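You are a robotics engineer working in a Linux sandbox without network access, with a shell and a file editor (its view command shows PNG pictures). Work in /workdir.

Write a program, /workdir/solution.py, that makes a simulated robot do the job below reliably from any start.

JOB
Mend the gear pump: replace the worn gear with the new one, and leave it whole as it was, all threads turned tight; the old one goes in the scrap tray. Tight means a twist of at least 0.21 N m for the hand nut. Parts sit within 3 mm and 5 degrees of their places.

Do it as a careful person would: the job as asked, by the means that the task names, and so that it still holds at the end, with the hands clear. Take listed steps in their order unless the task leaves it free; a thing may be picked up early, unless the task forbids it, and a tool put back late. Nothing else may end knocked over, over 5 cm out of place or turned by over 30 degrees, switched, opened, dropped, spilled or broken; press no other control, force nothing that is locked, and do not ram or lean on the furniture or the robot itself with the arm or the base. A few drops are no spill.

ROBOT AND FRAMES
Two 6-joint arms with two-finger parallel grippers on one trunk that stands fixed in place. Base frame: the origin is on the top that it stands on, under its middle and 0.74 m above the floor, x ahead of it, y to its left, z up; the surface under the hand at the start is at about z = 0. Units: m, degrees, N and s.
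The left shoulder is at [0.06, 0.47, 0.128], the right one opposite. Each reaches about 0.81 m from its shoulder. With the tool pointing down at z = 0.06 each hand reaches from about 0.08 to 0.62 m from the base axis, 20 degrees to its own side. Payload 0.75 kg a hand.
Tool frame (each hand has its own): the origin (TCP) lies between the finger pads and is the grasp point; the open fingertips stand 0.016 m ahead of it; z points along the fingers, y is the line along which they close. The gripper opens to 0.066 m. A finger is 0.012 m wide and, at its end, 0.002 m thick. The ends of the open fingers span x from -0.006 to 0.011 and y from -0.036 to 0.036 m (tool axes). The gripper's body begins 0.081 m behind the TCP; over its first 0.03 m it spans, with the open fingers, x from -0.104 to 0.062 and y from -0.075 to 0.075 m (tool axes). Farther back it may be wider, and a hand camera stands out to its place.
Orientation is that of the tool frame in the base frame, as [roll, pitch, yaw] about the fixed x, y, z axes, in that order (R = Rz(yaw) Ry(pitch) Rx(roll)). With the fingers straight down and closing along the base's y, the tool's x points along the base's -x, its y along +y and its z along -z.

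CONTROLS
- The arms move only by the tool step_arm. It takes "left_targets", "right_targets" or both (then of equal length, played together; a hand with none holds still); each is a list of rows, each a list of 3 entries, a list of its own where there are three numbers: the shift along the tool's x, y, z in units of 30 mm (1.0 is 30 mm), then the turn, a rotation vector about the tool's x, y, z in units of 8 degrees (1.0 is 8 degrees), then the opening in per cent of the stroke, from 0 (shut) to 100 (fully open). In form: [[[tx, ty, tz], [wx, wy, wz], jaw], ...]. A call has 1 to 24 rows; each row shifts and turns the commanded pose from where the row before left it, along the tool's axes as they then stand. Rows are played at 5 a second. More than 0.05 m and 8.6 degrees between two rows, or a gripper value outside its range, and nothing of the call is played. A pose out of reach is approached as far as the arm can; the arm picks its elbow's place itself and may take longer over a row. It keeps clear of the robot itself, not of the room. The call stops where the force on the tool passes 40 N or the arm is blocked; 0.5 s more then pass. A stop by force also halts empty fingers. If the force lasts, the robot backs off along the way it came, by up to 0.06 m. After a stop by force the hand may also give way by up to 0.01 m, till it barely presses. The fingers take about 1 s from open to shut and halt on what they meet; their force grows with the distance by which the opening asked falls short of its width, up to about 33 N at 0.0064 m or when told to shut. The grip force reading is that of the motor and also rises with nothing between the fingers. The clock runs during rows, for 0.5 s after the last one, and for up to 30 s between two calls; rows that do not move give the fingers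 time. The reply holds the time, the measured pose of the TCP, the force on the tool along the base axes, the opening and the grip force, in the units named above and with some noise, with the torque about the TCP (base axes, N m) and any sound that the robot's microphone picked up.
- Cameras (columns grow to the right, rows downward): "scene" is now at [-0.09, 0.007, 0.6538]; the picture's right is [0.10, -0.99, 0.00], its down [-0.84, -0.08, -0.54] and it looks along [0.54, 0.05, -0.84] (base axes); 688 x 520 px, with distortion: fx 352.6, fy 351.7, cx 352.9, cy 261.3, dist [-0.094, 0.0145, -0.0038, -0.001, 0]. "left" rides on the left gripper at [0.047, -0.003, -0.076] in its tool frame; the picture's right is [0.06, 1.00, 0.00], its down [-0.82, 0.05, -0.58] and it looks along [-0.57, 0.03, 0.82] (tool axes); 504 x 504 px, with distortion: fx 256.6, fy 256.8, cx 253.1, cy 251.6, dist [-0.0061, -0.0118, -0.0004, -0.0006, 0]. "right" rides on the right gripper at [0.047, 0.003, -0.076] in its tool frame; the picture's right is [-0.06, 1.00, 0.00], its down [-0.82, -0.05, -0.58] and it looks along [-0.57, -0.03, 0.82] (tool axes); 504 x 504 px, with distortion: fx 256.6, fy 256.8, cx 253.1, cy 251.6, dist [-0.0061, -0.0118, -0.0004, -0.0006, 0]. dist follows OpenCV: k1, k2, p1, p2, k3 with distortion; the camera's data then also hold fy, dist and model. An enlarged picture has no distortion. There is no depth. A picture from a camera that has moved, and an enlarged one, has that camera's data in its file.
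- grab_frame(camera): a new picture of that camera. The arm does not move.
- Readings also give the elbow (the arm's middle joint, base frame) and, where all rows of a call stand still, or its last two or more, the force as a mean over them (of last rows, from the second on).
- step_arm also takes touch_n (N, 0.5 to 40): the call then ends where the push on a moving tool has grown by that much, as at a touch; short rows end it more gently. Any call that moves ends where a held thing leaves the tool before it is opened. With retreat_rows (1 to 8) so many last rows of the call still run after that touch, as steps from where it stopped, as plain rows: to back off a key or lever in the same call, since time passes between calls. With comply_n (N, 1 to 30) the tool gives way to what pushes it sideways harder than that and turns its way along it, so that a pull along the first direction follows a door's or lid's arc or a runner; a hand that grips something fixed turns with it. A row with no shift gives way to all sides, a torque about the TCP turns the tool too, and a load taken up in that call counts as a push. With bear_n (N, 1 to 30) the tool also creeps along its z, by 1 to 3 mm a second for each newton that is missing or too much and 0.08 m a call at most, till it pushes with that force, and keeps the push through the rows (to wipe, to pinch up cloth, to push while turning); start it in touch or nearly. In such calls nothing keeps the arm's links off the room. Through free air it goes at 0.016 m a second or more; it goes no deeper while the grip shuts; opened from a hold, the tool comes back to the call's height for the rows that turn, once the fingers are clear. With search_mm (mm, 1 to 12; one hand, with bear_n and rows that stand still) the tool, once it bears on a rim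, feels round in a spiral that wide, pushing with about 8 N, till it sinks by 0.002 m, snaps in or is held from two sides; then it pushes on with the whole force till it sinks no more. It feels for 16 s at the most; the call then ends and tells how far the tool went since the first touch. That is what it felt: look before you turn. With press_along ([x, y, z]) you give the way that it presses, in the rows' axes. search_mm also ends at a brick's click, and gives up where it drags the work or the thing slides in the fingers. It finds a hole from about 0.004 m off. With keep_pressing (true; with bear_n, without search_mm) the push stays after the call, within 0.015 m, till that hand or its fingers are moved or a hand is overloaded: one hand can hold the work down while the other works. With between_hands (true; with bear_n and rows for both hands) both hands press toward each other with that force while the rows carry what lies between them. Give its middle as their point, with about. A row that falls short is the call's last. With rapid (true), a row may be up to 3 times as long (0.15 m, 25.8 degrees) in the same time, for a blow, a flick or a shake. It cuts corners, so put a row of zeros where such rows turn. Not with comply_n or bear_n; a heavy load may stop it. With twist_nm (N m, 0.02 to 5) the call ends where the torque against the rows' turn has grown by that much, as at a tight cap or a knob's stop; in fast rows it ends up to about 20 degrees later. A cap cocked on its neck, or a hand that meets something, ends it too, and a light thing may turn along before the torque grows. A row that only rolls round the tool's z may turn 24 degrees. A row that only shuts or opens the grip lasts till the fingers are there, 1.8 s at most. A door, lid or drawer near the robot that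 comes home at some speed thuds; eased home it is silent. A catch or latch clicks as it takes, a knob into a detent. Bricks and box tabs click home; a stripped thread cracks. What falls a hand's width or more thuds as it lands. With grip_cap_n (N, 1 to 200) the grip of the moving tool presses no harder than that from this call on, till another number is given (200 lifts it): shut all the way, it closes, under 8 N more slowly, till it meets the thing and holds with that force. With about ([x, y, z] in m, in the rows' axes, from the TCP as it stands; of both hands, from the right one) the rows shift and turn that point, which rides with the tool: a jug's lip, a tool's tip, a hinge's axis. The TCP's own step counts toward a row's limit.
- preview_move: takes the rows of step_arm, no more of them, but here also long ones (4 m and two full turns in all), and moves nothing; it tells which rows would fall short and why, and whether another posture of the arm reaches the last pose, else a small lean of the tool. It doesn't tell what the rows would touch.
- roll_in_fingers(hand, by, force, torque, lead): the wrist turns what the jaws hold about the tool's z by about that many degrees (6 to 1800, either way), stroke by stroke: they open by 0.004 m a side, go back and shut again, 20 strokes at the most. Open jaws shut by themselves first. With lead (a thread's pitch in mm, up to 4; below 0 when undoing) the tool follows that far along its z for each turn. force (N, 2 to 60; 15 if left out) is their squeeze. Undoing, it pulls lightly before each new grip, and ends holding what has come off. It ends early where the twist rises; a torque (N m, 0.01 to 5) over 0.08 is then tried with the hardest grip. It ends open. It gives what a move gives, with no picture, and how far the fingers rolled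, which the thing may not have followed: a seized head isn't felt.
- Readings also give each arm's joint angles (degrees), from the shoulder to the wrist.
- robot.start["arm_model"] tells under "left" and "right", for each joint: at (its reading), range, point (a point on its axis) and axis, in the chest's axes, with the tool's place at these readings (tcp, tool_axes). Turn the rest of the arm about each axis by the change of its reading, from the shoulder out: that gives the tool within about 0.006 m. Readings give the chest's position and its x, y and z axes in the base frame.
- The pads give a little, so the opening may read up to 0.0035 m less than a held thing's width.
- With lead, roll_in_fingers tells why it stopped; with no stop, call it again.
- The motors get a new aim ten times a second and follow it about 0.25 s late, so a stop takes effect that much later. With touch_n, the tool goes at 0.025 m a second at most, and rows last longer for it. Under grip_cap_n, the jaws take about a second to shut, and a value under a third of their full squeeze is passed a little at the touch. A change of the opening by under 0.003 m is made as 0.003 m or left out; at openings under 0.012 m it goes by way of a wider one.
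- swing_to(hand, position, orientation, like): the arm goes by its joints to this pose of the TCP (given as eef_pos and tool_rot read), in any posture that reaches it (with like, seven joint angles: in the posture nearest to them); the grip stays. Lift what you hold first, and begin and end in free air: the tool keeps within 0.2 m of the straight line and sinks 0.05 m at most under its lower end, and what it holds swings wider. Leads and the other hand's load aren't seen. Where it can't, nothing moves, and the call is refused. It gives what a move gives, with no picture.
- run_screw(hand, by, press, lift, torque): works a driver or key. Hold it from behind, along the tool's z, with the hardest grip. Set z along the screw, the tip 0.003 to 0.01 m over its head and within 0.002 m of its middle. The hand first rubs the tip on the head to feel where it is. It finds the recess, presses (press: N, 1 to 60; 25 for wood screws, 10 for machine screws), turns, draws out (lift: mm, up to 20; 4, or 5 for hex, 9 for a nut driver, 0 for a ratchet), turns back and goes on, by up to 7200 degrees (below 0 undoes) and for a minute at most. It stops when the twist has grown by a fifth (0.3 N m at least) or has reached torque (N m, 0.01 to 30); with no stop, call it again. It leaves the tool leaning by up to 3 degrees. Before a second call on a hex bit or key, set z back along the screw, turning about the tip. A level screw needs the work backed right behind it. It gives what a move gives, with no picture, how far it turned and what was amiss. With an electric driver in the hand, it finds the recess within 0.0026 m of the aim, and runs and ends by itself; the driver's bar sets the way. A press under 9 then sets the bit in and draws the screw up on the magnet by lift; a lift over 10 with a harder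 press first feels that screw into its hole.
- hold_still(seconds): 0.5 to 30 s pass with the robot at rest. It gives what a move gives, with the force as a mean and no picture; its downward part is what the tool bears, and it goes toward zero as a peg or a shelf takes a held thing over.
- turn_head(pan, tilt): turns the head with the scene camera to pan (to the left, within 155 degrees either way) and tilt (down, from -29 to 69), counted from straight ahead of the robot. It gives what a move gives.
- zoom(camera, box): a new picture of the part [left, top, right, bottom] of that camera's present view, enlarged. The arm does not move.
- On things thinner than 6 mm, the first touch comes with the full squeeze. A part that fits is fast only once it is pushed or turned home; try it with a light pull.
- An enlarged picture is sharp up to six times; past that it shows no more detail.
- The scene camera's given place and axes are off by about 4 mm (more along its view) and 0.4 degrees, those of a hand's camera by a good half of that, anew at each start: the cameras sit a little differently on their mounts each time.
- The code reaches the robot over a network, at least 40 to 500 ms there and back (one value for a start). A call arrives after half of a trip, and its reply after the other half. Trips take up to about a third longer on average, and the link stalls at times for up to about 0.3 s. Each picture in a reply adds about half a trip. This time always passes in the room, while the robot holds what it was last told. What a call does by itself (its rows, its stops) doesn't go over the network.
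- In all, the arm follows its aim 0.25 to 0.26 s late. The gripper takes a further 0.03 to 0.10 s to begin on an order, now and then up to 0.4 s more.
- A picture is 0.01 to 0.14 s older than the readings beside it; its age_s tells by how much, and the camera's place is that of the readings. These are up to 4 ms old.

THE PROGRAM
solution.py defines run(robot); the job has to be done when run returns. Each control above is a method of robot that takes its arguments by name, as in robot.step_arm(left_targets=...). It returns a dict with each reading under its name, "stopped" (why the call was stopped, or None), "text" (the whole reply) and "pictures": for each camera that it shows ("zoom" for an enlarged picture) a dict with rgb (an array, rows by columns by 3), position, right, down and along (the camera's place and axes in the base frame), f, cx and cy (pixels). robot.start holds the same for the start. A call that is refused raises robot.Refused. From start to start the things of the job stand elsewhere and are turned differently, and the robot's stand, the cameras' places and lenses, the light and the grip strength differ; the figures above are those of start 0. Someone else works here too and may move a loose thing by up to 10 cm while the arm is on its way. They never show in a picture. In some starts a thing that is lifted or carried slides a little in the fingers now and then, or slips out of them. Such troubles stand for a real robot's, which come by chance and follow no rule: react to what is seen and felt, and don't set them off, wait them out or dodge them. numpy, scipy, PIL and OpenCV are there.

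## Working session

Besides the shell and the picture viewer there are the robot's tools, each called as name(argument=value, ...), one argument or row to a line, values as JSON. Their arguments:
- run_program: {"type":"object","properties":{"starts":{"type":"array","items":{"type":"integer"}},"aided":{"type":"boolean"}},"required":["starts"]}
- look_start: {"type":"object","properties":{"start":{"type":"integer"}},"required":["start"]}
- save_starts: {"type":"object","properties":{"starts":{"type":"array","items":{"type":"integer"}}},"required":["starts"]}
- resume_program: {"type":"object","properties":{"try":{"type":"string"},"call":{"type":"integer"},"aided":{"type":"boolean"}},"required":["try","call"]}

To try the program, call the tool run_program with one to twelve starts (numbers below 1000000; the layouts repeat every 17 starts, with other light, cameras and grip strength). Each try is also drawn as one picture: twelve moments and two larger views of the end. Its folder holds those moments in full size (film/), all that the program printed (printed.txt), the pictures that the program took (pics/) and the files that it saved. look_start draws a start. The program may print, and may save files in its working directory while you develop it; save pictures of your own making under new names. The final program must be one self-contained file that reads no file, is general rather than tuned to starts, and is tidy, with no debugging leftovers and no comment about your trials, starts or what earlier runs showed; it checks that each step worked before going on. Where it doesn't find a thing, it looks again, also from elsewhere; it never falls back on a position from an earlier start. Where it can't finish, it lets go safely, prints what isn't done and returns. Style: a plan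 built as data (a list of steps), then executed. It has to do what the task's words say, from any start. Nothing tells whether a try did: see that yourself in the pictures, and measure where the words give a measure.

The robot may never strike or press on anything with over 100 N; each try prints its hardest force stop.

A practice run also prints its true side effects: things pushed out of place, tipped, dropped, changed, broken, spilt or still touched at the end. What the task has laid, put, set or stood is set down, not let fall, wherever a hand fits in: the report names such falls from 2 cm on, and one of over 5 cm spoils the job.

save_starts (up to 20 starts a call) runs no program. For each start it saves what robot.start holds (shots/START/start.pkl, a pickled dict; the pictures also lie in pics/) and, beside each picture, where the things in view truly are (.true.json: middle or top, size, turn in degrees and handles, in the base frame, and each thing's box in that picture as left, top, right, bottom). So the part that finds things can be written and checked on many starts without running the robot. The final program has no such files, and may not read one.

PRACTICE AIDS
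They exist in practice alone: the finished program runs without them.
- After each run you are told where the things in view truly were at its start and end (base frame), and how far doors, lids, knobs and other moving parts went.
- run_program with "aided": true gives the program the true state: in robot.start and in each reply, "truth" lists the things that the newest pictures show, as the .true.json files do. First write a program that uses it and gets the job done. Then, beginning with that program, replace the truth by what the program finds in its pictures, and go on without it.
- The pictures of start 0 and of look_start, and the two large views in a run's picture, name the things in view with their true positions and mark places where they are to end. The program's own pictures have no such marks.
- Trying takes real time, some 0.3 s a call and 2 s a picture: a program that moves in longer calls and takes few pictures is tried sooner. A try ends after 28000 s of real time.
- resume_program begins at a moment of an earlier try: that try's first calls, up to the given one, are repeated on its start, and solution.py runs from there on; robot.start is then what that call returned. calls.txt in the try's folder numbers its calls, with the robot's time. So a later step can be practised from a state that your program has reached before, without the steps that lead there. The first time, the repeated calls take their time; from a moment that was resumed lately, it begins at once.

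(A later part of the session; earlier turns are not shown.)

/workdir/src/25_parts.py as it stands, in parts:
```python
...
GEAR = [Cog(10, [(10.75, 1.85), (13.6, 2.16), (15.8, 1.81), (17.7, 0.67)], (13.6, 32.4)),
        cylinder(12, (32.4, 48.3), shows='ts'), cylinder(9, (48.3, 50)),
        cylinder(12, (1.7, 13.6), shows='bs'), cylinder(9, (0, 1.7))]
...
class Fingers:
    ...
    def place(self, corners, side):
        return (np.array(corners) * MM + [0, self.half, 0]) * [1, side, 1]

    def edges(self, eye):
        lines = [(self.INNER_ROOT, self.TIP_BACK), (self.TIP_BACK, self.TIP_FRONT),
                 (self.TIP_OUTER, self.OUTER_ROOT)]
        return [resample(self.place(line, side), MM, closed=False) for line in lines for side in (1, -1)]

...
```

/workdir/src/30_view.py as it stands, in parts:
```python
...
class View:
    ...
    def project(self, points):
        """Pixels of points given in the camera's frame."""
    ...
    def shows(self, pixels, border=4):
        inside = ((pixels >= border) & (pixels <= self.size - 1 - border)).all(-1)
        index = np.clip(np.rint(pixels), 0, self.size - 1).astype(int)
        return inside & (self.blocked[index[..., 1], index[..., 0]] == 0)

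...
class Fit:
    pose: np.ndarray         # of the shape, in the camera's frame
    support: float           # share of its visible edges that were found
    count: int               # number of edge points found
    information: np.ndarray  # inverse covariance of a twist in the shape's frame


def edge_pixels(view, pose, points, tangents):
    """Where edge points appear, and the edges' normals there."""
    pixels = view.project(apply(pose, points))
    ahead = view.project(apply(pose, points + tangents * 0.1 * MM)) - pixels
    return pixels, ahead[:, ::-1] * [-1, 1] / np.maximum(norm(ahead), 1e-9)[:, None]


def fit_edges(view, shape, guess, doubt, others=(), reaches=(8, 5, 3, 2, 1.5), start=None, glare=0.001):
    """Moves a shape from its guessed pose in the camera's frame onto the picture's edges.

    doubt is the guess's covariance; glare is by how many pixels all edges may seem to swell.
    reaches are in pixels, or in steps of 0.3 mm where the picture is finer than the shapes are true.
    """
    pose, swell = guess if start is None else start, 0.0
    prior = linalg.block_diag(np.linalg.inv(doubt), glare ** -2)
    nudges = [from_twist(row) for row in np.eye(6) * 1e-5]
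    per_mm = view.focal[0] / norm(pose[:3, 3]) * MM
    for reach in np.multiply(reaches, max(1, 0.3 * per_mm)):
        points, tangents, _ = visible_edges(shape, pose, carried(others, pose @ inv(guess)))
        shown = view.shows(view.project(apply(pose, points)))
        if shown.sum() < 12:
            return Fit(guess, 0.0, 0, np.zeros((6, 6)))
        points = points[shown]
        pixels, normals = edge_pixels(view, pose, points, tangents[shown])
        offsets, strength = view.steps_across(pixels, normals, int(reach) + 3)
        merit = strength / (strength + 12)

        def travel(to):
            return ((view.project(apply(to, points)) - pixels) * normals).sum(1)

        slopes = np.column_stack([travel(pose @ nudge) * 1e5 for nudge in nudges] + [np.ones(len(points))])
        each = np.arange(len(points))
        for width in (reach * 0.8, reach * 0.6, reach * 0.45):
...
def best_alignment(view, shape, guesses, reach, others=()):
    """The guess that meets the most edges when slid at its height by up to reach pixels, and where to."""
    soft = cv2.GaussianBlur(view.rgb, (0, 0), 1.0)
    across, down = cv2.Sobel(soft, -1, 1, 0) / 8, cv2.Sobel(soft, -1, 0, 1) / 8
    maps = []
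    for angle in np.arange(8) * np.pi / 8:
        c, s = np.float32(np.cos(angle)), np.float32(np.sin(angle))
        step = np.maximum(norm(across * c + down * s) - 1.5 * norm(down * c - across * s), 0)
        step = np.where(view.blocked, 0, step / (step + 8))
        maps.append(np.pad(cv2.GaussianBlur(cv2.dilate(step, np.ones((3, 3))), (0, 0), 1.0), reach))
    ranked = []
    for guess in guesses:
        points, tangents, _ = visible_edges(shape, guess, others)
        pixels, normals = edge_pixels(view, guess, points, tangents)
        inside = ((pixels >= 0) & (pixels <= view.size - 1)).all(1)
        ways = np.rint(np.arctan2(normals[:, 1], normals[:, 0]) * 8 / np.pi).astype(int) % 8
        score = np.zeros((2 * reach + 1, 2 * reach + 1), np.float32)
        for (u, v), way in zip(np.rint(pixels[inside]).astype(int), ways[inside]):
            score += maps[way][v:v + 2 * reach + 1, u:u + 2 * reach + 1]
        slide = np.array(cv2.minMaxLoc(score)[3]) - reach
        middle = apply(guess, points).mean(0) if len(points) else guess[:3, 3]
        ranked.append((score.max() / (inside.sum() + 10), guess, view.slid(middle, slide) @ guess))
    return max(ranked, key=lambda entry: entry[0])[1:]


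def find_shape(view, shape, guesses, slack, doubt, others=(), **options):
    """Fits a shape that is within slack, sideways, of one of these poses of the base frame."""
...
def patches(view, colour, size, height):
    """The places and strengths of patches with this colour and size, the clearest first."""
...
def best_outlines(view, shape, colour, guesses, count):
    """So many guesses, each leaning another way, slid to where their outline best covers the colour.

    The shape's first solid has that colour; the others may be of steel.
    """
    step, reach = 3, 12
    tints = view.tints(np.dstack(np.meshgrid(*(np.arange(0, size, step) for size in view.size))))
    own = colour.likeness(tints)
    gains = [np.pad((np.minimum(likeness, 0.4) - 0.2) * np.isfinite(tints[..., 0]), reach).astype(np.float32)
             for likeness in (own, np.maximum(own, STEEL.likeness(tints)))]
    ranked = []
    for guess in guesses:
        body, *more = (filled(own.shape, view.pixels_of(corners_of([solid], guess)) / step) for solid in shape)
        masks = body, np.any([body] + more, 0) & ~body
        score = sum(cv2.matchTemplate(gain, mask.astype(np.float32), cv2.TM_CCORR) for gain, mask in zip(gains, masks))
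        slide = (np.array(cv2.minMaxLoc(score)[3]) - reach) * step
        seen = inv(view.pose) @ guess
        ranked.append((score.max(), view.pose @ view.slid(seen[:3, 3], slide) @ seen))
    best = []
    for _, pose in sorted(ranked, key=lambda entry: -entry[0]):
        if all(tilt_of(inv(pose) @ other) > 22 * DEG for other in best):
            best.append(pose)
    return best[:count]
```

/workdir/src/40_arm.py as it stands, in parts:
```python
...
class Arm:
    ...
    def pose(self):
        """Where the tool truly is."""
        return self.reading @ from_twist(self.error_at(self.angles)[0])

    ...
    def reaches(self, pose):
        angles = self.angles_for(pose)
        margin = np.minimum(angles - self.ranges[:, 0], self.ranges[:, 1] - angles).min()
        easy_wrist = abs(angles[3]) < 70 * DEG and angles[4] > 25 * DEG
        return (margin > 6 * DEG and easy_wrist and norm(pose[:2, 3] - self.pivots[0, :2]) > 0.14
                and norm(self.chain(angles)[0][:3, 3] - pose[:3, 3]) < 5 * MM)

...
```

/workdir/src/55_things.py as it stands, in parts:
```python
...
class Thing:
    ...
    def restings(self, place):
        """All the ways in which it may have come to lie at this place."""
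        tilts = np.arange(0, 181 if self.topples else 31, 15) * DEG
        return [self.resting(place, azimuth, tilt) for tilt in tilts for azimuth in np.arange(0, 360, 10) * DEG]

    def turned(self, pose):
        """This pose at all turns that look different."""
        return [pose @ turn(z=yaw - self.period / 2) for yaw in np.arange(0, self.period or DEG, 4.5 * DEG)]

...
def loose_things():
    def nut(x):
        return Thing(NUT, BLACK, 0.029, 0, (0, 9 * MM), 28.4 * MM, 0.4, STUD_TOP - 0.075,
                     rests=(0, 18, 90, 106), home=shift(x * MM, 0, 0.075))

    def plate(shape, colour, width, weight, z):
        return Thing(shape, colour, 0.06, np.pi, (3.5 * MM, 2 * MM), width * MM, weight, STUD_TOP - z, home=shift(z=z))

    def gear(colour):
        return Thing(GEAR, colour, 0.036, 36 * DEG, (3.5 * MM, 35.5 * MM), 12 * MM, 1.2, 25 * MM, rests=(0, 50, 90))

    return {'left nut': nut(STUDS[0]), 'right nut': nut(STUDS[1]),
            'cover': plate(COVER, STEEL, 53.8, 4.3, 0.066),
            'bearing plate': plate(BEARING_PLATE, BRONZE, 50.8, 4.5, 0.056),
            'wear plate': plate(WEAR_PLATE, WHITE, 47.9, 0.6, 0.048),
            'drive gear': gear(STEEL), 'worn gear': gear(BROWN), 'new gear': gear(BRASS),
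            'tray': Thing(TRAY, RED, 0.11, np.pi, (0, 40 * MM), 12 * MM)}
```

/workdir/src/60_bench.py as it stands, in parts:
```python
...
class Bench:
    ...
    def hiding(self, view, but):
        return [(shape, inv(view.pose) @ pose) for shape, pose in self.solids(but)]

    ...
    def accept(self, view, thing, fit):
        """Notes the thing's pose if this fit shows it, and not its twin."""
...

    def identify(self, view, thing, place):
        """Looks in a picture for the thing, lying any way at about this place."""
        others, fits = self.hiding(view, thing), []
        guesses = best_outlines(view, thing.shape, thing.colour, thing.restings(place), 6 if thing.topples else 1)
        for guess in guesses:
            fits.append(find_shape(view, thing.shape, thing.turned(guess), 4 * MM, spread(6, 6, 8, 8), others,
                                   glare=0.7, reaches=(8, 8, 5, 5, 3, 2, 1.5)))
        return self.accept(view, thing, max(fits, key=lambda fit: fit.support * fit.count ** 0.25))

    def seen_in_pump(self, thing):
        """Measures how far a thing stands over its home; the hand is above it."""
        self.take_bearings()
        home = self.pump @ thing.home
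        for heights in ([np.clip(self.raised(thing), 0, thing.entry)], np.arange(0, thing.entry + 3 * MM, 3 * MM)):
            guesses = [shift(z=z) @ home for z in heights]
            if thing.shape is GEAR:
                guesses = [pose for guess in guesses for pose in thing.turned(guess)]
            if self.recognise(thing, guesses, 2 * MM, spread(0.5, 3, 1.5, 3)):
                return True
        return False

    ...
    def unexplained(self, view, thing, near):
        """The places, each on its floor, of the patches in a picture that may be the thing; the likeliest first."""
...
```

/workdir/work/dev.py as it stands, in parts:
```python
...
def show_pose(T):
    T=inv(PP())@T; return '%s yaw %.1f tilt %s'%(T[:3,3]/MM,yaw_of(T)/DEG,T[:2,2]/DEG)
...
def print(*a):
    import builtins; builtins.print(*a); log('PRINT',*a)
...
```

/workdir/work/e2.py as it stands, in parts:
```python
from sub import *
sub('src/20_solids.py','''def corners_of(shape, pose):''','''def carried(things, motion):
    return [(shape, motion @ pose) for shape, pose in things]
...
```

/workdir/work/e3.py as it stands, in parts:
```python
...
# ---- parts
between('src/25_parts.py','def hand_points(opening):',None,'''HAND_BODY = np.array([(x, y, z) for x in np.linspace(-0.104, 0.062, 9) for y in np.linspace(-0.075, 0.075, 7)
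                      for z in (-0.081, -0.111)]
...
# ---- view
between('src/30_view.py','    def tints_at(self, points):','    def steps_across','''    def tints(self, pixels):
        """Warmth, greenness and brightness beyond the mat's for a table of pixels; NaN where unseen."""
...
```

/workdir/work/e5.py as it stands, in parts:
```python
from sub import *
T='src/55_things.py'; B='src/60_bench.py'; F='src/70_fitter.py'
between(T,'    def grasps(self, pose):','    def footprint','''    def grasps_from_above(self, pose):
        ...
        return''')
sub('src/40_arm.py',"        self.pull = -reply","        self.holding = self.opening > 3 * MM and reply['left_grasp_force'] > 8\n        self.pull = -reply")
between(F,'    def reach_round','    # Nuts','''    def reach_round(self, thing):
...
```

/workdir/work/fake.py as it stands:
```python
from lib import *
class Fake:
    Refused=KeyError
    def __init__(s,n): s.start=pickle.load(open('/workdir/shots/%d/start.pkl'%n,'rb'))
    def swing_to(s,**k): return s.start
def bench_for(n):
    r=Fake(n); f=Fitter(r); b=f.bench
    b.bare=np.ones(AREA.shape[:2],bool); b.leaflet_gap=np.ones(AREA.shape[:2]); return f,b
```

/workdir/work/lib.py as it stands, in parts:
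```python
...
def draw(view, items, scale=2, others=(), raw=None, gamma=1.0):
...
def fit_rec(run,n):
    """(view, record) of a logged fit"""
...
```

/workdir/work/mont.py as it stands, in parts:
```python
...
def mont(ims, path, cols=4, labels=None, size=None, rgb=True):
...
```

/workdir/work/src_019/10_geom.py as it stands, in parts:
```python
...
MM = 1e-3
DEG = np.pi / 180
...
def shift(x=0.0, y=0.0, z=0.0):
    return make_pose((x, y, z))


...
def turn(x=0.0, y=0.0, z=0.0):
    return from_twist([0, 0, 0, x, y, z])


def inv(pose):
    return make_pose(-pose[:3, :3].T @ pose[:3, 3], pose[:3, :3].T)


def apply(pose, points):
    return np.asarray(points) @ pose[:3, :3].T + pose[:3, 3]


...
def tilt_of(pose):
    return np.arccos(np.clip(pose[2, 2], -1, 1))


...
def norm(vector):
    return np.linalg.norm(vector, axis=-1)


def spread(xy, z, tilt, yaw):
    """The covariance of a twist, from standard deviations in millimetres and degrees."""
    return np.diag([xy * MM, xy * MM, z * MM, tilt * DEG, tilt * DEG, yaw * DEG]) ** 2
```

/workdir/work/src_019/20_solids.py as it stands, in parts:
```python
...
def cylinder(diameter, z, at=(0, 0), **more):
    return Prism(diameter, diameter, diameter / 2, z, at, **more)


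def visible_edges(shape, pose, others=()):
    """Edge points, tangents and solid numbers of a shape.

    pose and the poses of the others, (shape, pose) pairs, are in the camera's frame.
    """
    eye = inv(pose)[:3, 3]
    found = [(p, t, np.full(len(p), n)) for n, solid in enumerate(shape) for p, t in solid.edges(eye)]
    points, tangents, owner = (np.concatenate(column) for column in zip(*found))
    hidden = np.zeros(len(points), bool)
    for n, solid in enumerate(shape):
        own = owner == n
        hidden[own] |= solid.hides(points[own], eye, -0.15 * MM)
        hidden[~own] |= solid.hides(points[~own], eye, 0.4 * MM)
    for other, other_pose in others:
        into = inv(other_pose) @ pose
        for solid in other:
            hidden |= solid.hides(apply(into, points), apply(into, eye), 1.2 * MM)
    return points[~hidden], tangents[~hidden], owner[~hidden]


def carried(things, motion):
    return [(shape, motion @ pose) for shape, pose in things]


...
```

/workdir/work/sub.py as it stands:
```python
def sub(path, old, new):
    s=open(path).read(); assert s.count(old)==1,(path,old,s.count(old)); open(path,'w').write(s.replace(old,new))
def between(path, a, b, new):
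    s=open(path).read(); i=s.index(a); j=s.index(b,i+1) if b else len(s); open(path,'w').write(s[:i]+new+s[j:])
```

View /workdir/work/a.png

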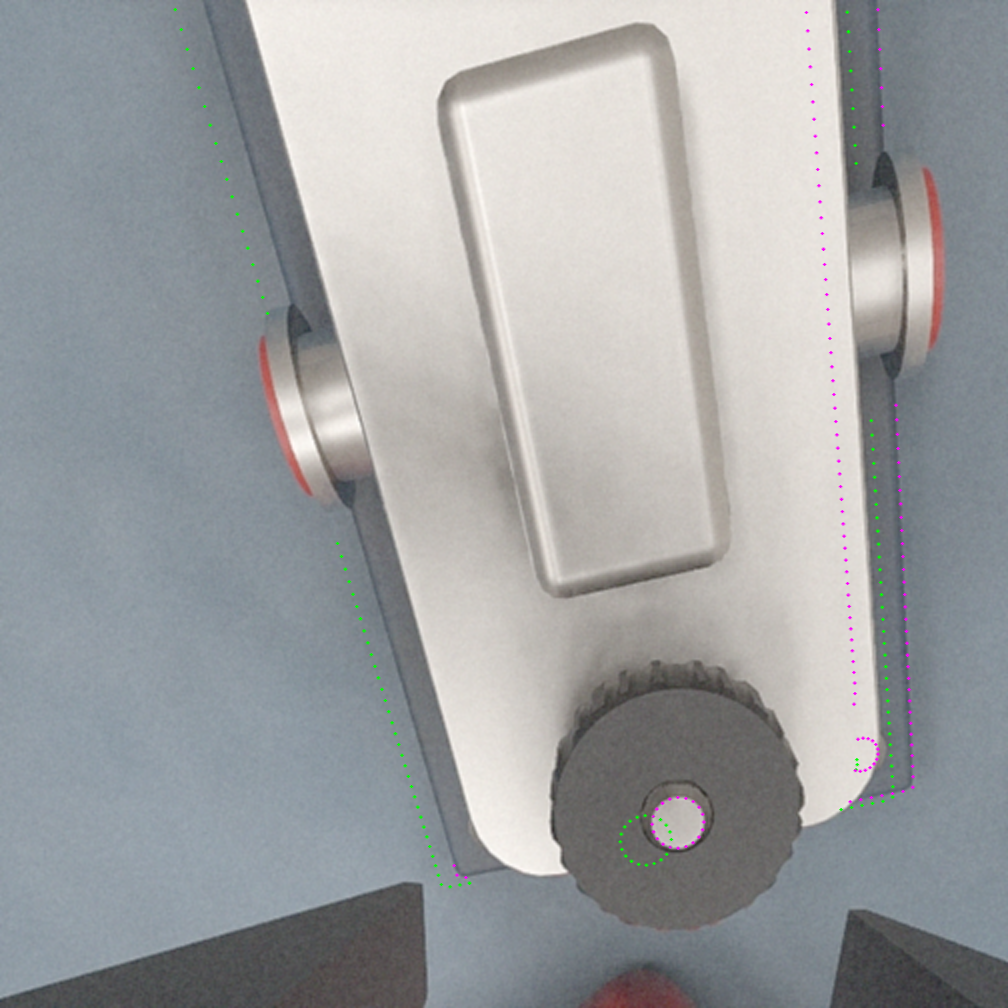

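```bash
cd /workdir; cat > work/t29.py <<'E'
from fake import *
import time
f0,b=bench_for(3); L=[];lab=[]
for run,n in [('018_1',56),('019_15',52)]:
    v,f=fit_rec(run,n); b.pump=f['pump']; th=b.things['new gear']; th.pose=None
    near=(v.pose@f['guess'])[:2,3]; t0=time.time()
    P=patches(v,th.colour,th.size,.022); U=b.unexplained(v,th,near); print(P,U,[t for t in f['truth'] if t['name']=='new gear'])
    G=best_outlines(v,th.shape,th.colour,th.restings(np.r_[P[0][0],0]),6); t1=time.time()
    for k,g in enumerate(G):
        fit=find_shape(v,th.shape,th.turned(g),4*MM,spread(6,6,8,8),[],glare=.7,reaches=(8,8,5,5,3,2,1.5))
        print('  ',show_pose(g),'->',show_pose(v.pose@fit.pose),'%.2f %d'%(fit.support,fit.count))
        if k<2: L.append(draw(v,[(GEAR,fit.pose)],3,(),v.raw,.8)[350:1250,450:1350]); lab.append('%.0f %.2f'%(tilt_of(v.pose@fit.pose)/DEG,fit.support))
mont(L,'work/a.png',2,lab,(700,700))
E
work/py work/t29.py
```

```text
[(array([0.38, 0.2 ]), np.float64(0.3669694925754217))] [array([0.38, 0.2 , 0.  ])] [{'name': 'new gear', 'centre': [0.381, 0.197, 0.021], 'size': [0.036, 0.034, 0.05], 'yaw': -83.0, 'tilt': 62, 'foot_top_z': [-0.007, 0.048]}]
   [380.17 172.84  13.58] yaw 100.0 tilt 75.0 [-0.17  0.95  0.26] -> [379.07 176.69  15.5 ] yaw 97.1 tilt 62.2 [-0.13  0.88  0.47] 0.89 281
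   [371.92 217.71  25.48] yaw 100.0 tilt 105.0 [ 0.17 -0.95 -0.26] -> [373.44 217.54  37.3 ] yaw 97.0 tilt 116.4 [ 0.13 -0.89 -0.44] 0.90 275
   [379.66 175.13  31.53] yaw -80.0 tilt 120.0 [-0.15  0.85 -0.5 ] -> [379.63 172.84  30.94] yaw -77.7 tilt 106.1 [-0.12  0.95 -0.28] 0.49 82
   [372.84 214.89   8.53] yaw -80.0 tilt 60.0 [ 0.15 -0.85  0.5 ] -> [373.67 216.51  17.83] yaw -78.0 tilt 73.3 [ 0.13 -0.95  0.29] 0.52 87
   [372.32 191.12   1.15] yaw 60.0 tilt 15.0 [0.13 0.22 0.97] -> [372.57 192.66   3.28] yaw 59.0 tilt 11.3 [0.13 0.14 0.98] 0.37 89
   [378.39 202.06  49.45] yaw 60.0 tilt 165.0 [-0.13 -0.22 -0.97] -> [379.12 199.15  49.87] yaw 60.9 tilt 167.0 [-0.18 -0.13 -0.97] 0.44 100
[(array([0.19, 0.41]), np.float64(0.3220585906046146))] [] [{'name': 'new gear', 'centre': [0.187, 0.409, 0.018], 'size': [0.036, 0.034, 0.05], 'yaw': 88.0, 'tilt': 90, 'foot_top_z': [-0.006, 0.042]}]
   [209.19 409.83  25.48] yaw -0.0 tilt 105.0 [-0.97 -0.   -0.26] -> [208.33 409.84  24.63] yaw -7.0 tilt 96.5 [-0.99  0.03 -0.11] 0.70 213
   [163.99 410.19  13.58] yaw -0.0 tilt 75.0 [0.97 0.   0.26] -> [163.7  410.24  17.7 ] yaw -5.0 tilt 79.6 [0.98 0.   0.18] 0.75 221
   [209.22 409.77  13.58] yaw -180.0 tilt 75.0 [-0.97 -0.    0.26] -> [209.42 408.7   16.27] yaw 108.2 tilt 83.9 [-0.99  0.04  0.11] 0.64 204
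   [162.81 410.21  25.48] yaw -180.0 tilt 105.0 [ 0.97  0.   -0.26] -> [162.95 410.67  19.2 ] yaw -92.5 tilt 90.0 [ 1.   -0.04 -0.  ] 0.81 252
   [201.12 410.16  38.49] yaw 0.0 tilt 135.0 [-0.71 -0.   -0.71] -> [202.77 409.31  32.9 ] yaw 21.1 tilt 133.2 [-0.73  0.01 -0.68] 0.54 165
   [168.62 410.09   3.14] yaw 0.0 tilt 45.0 [0.71 0.   0.71] -> [169.11 409.77   1.7 ] yaw 21.2 tilt 47.2 [ 0.73 -0.01  0.68] 0.47 149
```

View /workdir/work/a.png

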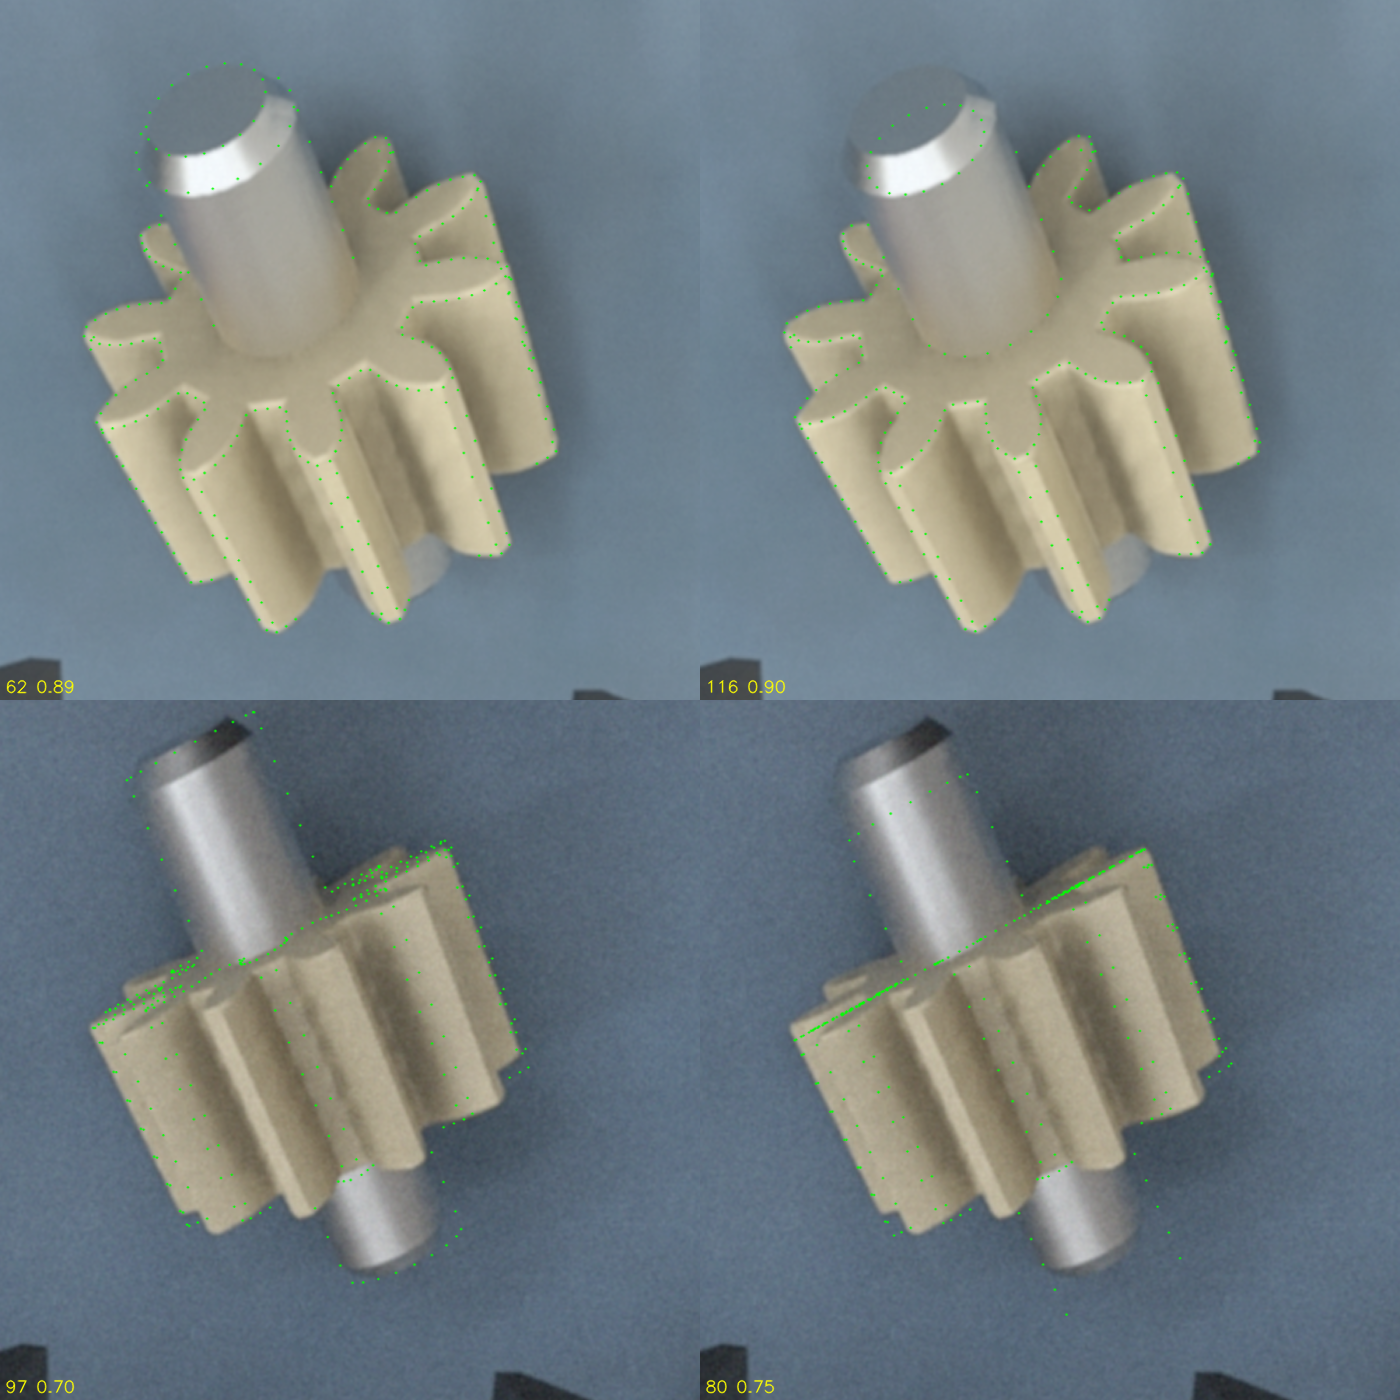

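```bash
cd /workdir; cat > work/e6.py <<'E'
from sub import *
V='src/30_view.py'; B='src/60_bench.py'; T='src/55_things.py'
between('src/25_parts.py',"        cylinder(12, (32.4, 48.3)","TRAY =","""        cylinder(12, (32.4, 48.3), shows='tbs', spacing=1.2), cylinder(9, (48.3, 50)),
        cylinder(12, (1.7, 13.6), shows='tbs', spacing=1.2), cylinder(9, (0, 1.7))]
""")
between(V,'def edge_pixels','def fit_edges','''def edges_in(view, shape, pose, others):
    """The edge points of a shape that a picture shows apart from each other, their pixels and their normals."""
    points, tangents, _ = visible_edges(shape, pose, others)
    pixels = view.project(apply(pose, points))
    ahead = view.project(apply(pose, points + tangents * 0.1 * MM)) - pixels
    normals = ahead[:, ::-1] * [-1, 1] / np.maximum(norm(ahead), 1e-9)[:, None]
    cell = view.focal[0] / norm(pose[:3, 3]) * 0.8 * MM
    kept = np.unique(np.rint(pixels / cell), axis=0, return_index=True)[1]
    return points[kept], pixels[kept], normals[kept]


''')
between(V,"        points, tangents, _ = visible_edges(shape, pose, carried","        offsets, strength",'''        edges = edges_in(view, shape, pose, carried(others, pose @ inv(guess)))
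        points, pixels, normals = (column[view.shows(edges[1])] for column in edges)
        if len(points) < 12:
            return Fit(guess, 0.0, 0, np.zeros((6, 6)))
''')
sub(V,'''        points, tangents, _ = visible_edges(shape, guess, others)
        pixels, normals = edge_pixels(view, guess, points, tangents)
''','''        points, pixels, normals = edges_in(view, shape, guess, others)
''')
sub(V,'''    information: np.ndarray  # inverse covariance of a twist in the shape's frame
''','''    information: np.ndarray  # inverse covariance of a twist in the shape's frame

    @property
    def evidence(self):
        """By how many the edge points that were found outnumber those that were not."""
        return self.count * (2 - 1 / max(self.support, 0.01))
''')
sub(V,'> 22 * DEG for other','> 12 * DEG for other')
sub('src/20_solids.py',"    return points[~hidden], tangents[~hidden], owner[~hidden]","    return points[~hidden], tangents[~hidden], owner[~hidden]")
sub(T,"np.arange(0, 181 if self.topples else 31, 15)","np.arange(0, 91 if self.topples else 31, 15)")
sub(T,'"""All the ways in which it may have come to lie at this place."""','"""The ways in which it may have come to lie at this place, but for which end is which."""')
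between(B,'    def identify','    def seen_in_pump','''    def identify(self, view, thing, place):
        """Looks in a picture for the thing, lying any way at about this place."""
        others, (body, *ends) = self.hiding(view, thing), thing.shape
        guesses = best_outlines(view, thing.shape, thing.colour, thing.restings(place), 10 if thing.topples else 3)
        fit = max((find_shape(view, thing.shape, thing.turned(guess), 4 * MM, spread(6, 6, 6, 8), others,
                              glare=0.7, reaches=(8, 8, 5, 5, 3, 2, 1.5)) for guess in guesses),
                  key=lambda fit: fit.support)

        def ends_shown(pose):
            return fit_edges(view, ends, pose, spread(0.3, 0.3, 0.3, 0.3), others + [([body], pose)],
                             reaches=(2, 1.5)).evidence

        if thing.topples:
            flipped = fit.pose @ shift(z=thing.middle) @ turn(x=np.pi) @ shift(z=-thing.middle)
            fit = fit_edges(view, thing.shape, max(fit.pose, flipped, key=ends_shown), spread(1, 1, 2, 2), others,
                            glare=0.7, reaches=(3, 2, 1.5))
        return self.accept(view, thing, fit)

''')
sub('src/40_arm.py','self.pivots[0, :2]) > 0.14','self.pivots[0, :2]) > 0.12')
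E
work/py work/e6.py
cat > work/ident.py <<'E'
from fake import *
import lib,time
f0,b=bench_for(3)
_fe=lib.fit_edges; V=[False]
def fe(view,shape,guess,*a,**k):
    fit=_fe(view,shape,guess,*a,**k)
    if V[0]: print('    ',len(shape),'tilt %.0f'%(tilt_of(view.pose@guess)/DEG),'->',show_pose(view.pose@fit.pose),'%.2f %d ev %.0f'%(fit.support,fit.count,fit.evidence))
    fe.last=fit; return fit
lib.fit_edges=fe
def ident(v,name,near,pump,verbose=True,crop=True):
    V[0]=verbose; b.pump=pump; th=b.things[name]
    for t in b.things.values(): t.pose=None
    U=b.unexplained(v,th,near[:2]); t0=time.time()
    ok=b.identify(v,th,U[0] if U else near); fit=fe.last
    print(name,ok,show_pose(v.pose@fit.pose),'%.2f'%fit.support,'%.1fs'%(time.time()-t0))
    im=draw(v,[(th.shape,fit.pose)],3,(),getattr(v,'raw',None),.7)
    c=(v.project(apply(fit.pose,[0,0,th.middle]))*3).astype(int); r=int(3*v.focal[0]/norm(fit.pose[:3,3])*th.size*1.0)
    return np.pad(im,((r,r),(r,r),(0,0)))[max(c[1],0):max(c[1],0)+2*r,max(c[0],0):max(c[0],0)+2*r],'%s %.0f %.2f'%(ok,tilt_of(v.pose@fit.pose)/DEG,fit.support)
E
cat > work/t29.py <<'E'
from ident import *
R=[]
for run,n in [('018_1',56),('018_1',53),('019_15',52)]:
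    v,f=fit_rec(run,n); R.append(ident(v,'new gear',(v.pose@f['guess'])[:3,3],f['pump']))
mont([r[0] for r in R],'work/a.png',3,[r[1] for r in R],(560,560))
E
work/py work/t29.py
```

```text
     5 tilt 75 -> [379.05 176.68  15.41] yaw 97.2 tilt 62.1 [-0.12  0.88  0.47] 0.86 285 ev 239
     5 tilt 60 -> [379.04 176.68  15.39] yaw 97.2 tilt 62.1 [-0.12  0.88  0.47] 0.86 285 ev 239
     5 tilt 90 -> [380.85 169.69  23.11] yaw 84.4 tilt 86.0 [-0.15  0.99  0.07] 0.45 141 ev -30
     5 tilt 90 -> [373.3  213.51  23.9 ] yaw -43.0 tilt 87.8 [ 0.19 -0.98  0.04] 0.43 126 ev -44
     5 tilt 60 -> [373.74 216.05  17.31] yaw -77.6 tilt 71.7 [ 0.13 -0.94  0.31] 0.41 79 ev -34
     5 tilt 15 -> [373.58 191.38   2.44] yaw 59.1 tilt 11.8 [0.1  0.18 0.98] 0.37 90 ev -65
     5 tilt 0 -> [376.26 198.46   3.5 ] yaw 170.4 tilt 3.9 [-0.   -0.07  1.  ] 0.39 105 ev -56
     5 tilt 15 -> [377.36 191.14   1.1 ] yaw 95.3 tilt 10.4 [-0.02  0.18  0.98] 0.34 83 ev -79
     5 tilt 30 -> [368.08 186.27   0.48] yaw 39.9 tilt 31.8 [0.39 0.35 0.85] 0.38 99 ev -64
     5 tilt 30 -> [377.22 185.79   0.06] yaw 97.8 tilt 31.5 [-0.06  0.52  0.85] 0.44 117 ev -29
     4 tilt 62 -> [379.11 176.53  15.4 ] yaw 97.2 tilt 62.1 [-0.12  0.87  0.47] 0.78 53 ev 38
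     4 tilt 118 -> [373.22 217.27  36.86] yaw 97.2 tilt 117.9 [ 0.13 -0.88 -0.47] 0.38 26 ev -16
     5 tilt 62 -> [379.05 176.68  15.41] yaw 97.2 tilt 62.1 [-0.12  0.88  0.47] 0.86 286 ev 240
new gear True [379.05 176.68  15.41] yaw 97.2 tilt 62.1 [-0.12  0.88  0.47] 0.86 3.0s
     5 tilt 15 -> [366.3  275.93   2.54] yaw 93.5 tilt 0.3 [0. 0. 1.] 0.98 260 ev 255
     5 tilt 0 -> [366.3  275.99   2.62] yaw 21.5 tilt 0.2 [0. 0. 1.] 0.98 259 ev 253
     5 tilt 30 -> [360.59 260.08   7.84] yaw 55.1 tilt 31.9 [0.18 0.5  0.85] 0.58 154 ev 43
     5 tilt 30 -> [363.37 258.59   9.25] yaw 96.3 tilt 34.0 [0.1  0.55 0.83] 0.59 157 ev 47
     5 tilt 15 -> [366.27 275.96   2.58] yaw 21.5 tilt 0.3 [0. 0. 1.] 0.98 259 ev 254
     5 tilt 75 -> [371.73 298.9    8.52] yaw -65.5 tilt 72.8 [-0.25 -0.92  0.3 ] 0.36 59 ev -44
     5 tilt 15 -> [366.31 275.96   2.61] yaw 129.5 tilt 0.2 [0. 0. 1.] 0.98 261 ev 256
     5 tilt 45 -> [353.92 263.02  12.96] yaw 49.1 tilt 39.8 [0.41 0.49 0.77] 0.36 92 ev -71
     5 tilt 45 -> [361.5  257.18   5.64] yaw 76.9 tilt 41.9 [0.07 0.66 0.74] 0.26 67 ev -127
     5 tilt 60 -> [371.44 293.57  -6.42] yaw -81.1 tilt 70.8 [-0.23 -0.92  0.33] 0.35 73 ev -63
     4 tilt 0 -> [366.35 275.93   2.49] yaw 129.5 tilt 0.3 [0. 0. 1.] 0.95 69 ev 65
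     4 tilt 180 -> [366.35 275.76  48.79] yaw 129.5 tilt 179.9 [-0. -0. -1.] 0.60 40 ev 13
     5 tilt 0 -> [366.3  275.96   2.61] yaw 129.5 tilt 0.2 [0. 0. 1.] 0.98 261 ev 256
new gear True [366.3  275.96   2.61] yaw 129.5 tilt 0.2 [0. 0. 1.] 0.98 2.6s
     5 tilt 90 -> [209.11 408.95  17.87] yaw 92.7 tilt 88.6 [-1.    0.04  0.02] 0.80 249 ev 188
     5 tilt 75 -> [164.94 409.49  13.31] yaw 0.3 tilt 79.0 [0.98 0.03 0.19] 0.55 89 ev 16
     5 tilt 90 -> [162.95 410.66  19.23] yaw -92.3 tilt 90.0 [ 1.   -0.04 -0.  ] 0.74 226 ev 146
     5 tilt 60 -> [165.59 410.92  17.04] yaw -3.3 tilt 71.8 [ 0.95 -0.02  0.31] 0.55 114 ev 20
     5 tilt 75 -> [209.76 408.56  14.34] yaw 115.7 tilt 81.4 [-0.99  0.04  0.15] 0.58 187 ev 50
     5 tilt 45 -> [168.58 409.6    3.14] yaw 21.4 tilt 48.4 [ 0.75 -0.01  0.66] 0.45 147 ev -34
     5 tilt 90 -> [162.72 416.73  11.72] yaw 67.4 tilt 89.6 [ 0.93 -0.36  0.01] 0.41 127 ev -53
     5 tilt 75 -> [163.64 413.7   10.93] yaw -4.2 tilt 71.5 [ 0.89 -0.32  0.32] 0.42 87 ev -35
     5 tilt 60 -> [206.33 408.75   8.49] yaw 142.4 tilt 65.2 [-0.91  0.05  0.42] 0.51 166 ev 5
     5 tilt 90 -> [210.4  403.13  14.06] yaw -39.9 tilt 93.1 [-0.98  0.18 -0.05] 0.53 159 ev 17
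     4 tilt 89 -> [209.52 408.84  17.99] yaw 93.2 tilt 88.5 [-1.    0.04  0.03] 0.72 54 ev 33
     4 tilt 91 -> [162.77 410.64  19.01] yaw 93.0 tilt 91.5 [ 1.   -0.04 -0.03] 0.43 33 ev -11
     5 tilt 89 -> [209.01 408.73  18.47] yaw 88.3 tilt 89.8 [-1.    0.04  0.  ] 0.75 229 ev 154
new gear True [209.01 408.73  18.47] yaw 88.3 tilt 89.8 [-1.    0.04  0.  ] 0.75 3.1s
```

View /workdir/work/a.png

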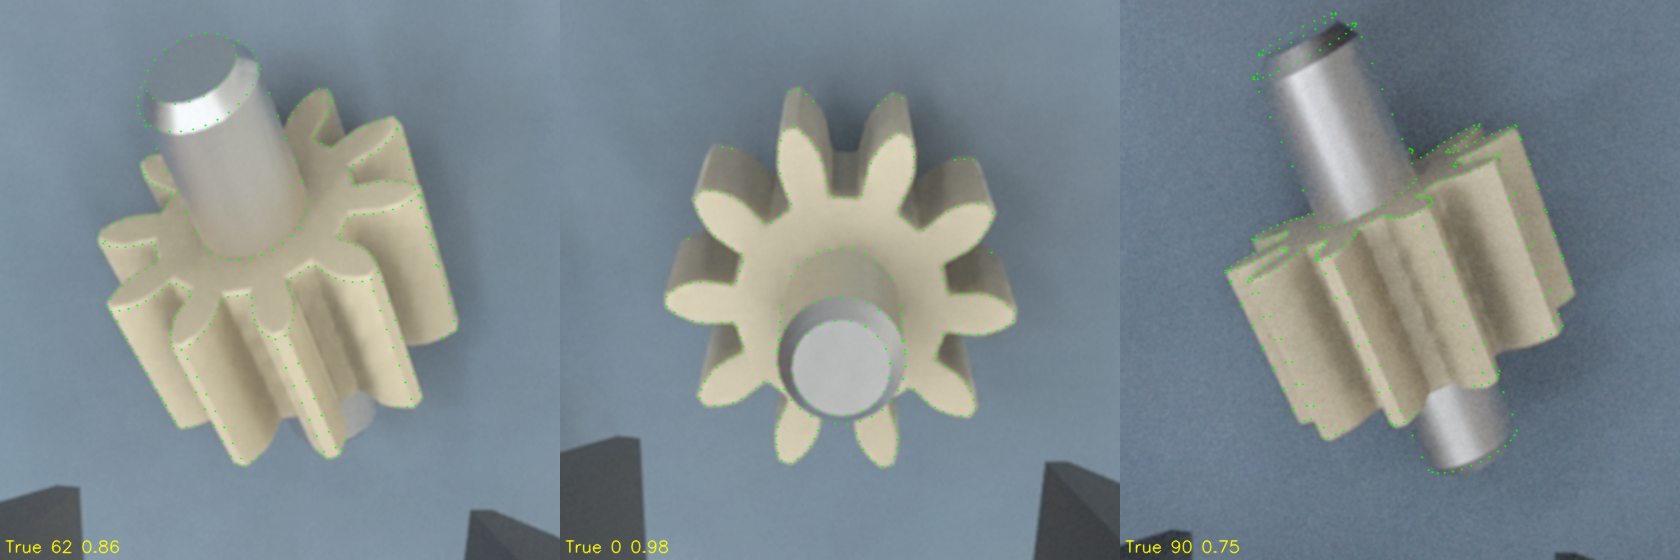

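```bash
cd /workdir; ls; ls runs | tail -30; wc -l src/*.py
```

```text
__pycache__
mk
pics
runs
shots
solution.py
src
start0
work
013_start0
013_start1
013_start2
013_start4
013_start5
013_start6
013_start7
013_start8
014_start0
014_start1
014_start3
014_start8
015_start0
015_start12
015_start3
015_start5
016_start1
016_start12
016_start3
016_start7
017_start1
017_start3
018_start1
018_start10
018_start12
018_start9
019_start11
019_start13
019_start14
019_start15
   75 src/10_geom.py
  164 src/20_solids.py
   66 src/25_parts.py
  258 src/30_view.py
  225 src/40_arm.py
   74 src/50_eye.py
  128 src/55_things.py
  384 src/60_bench.py
  275 src/70_fitter.py
   50 src/90_plan.py
 1699 total
```

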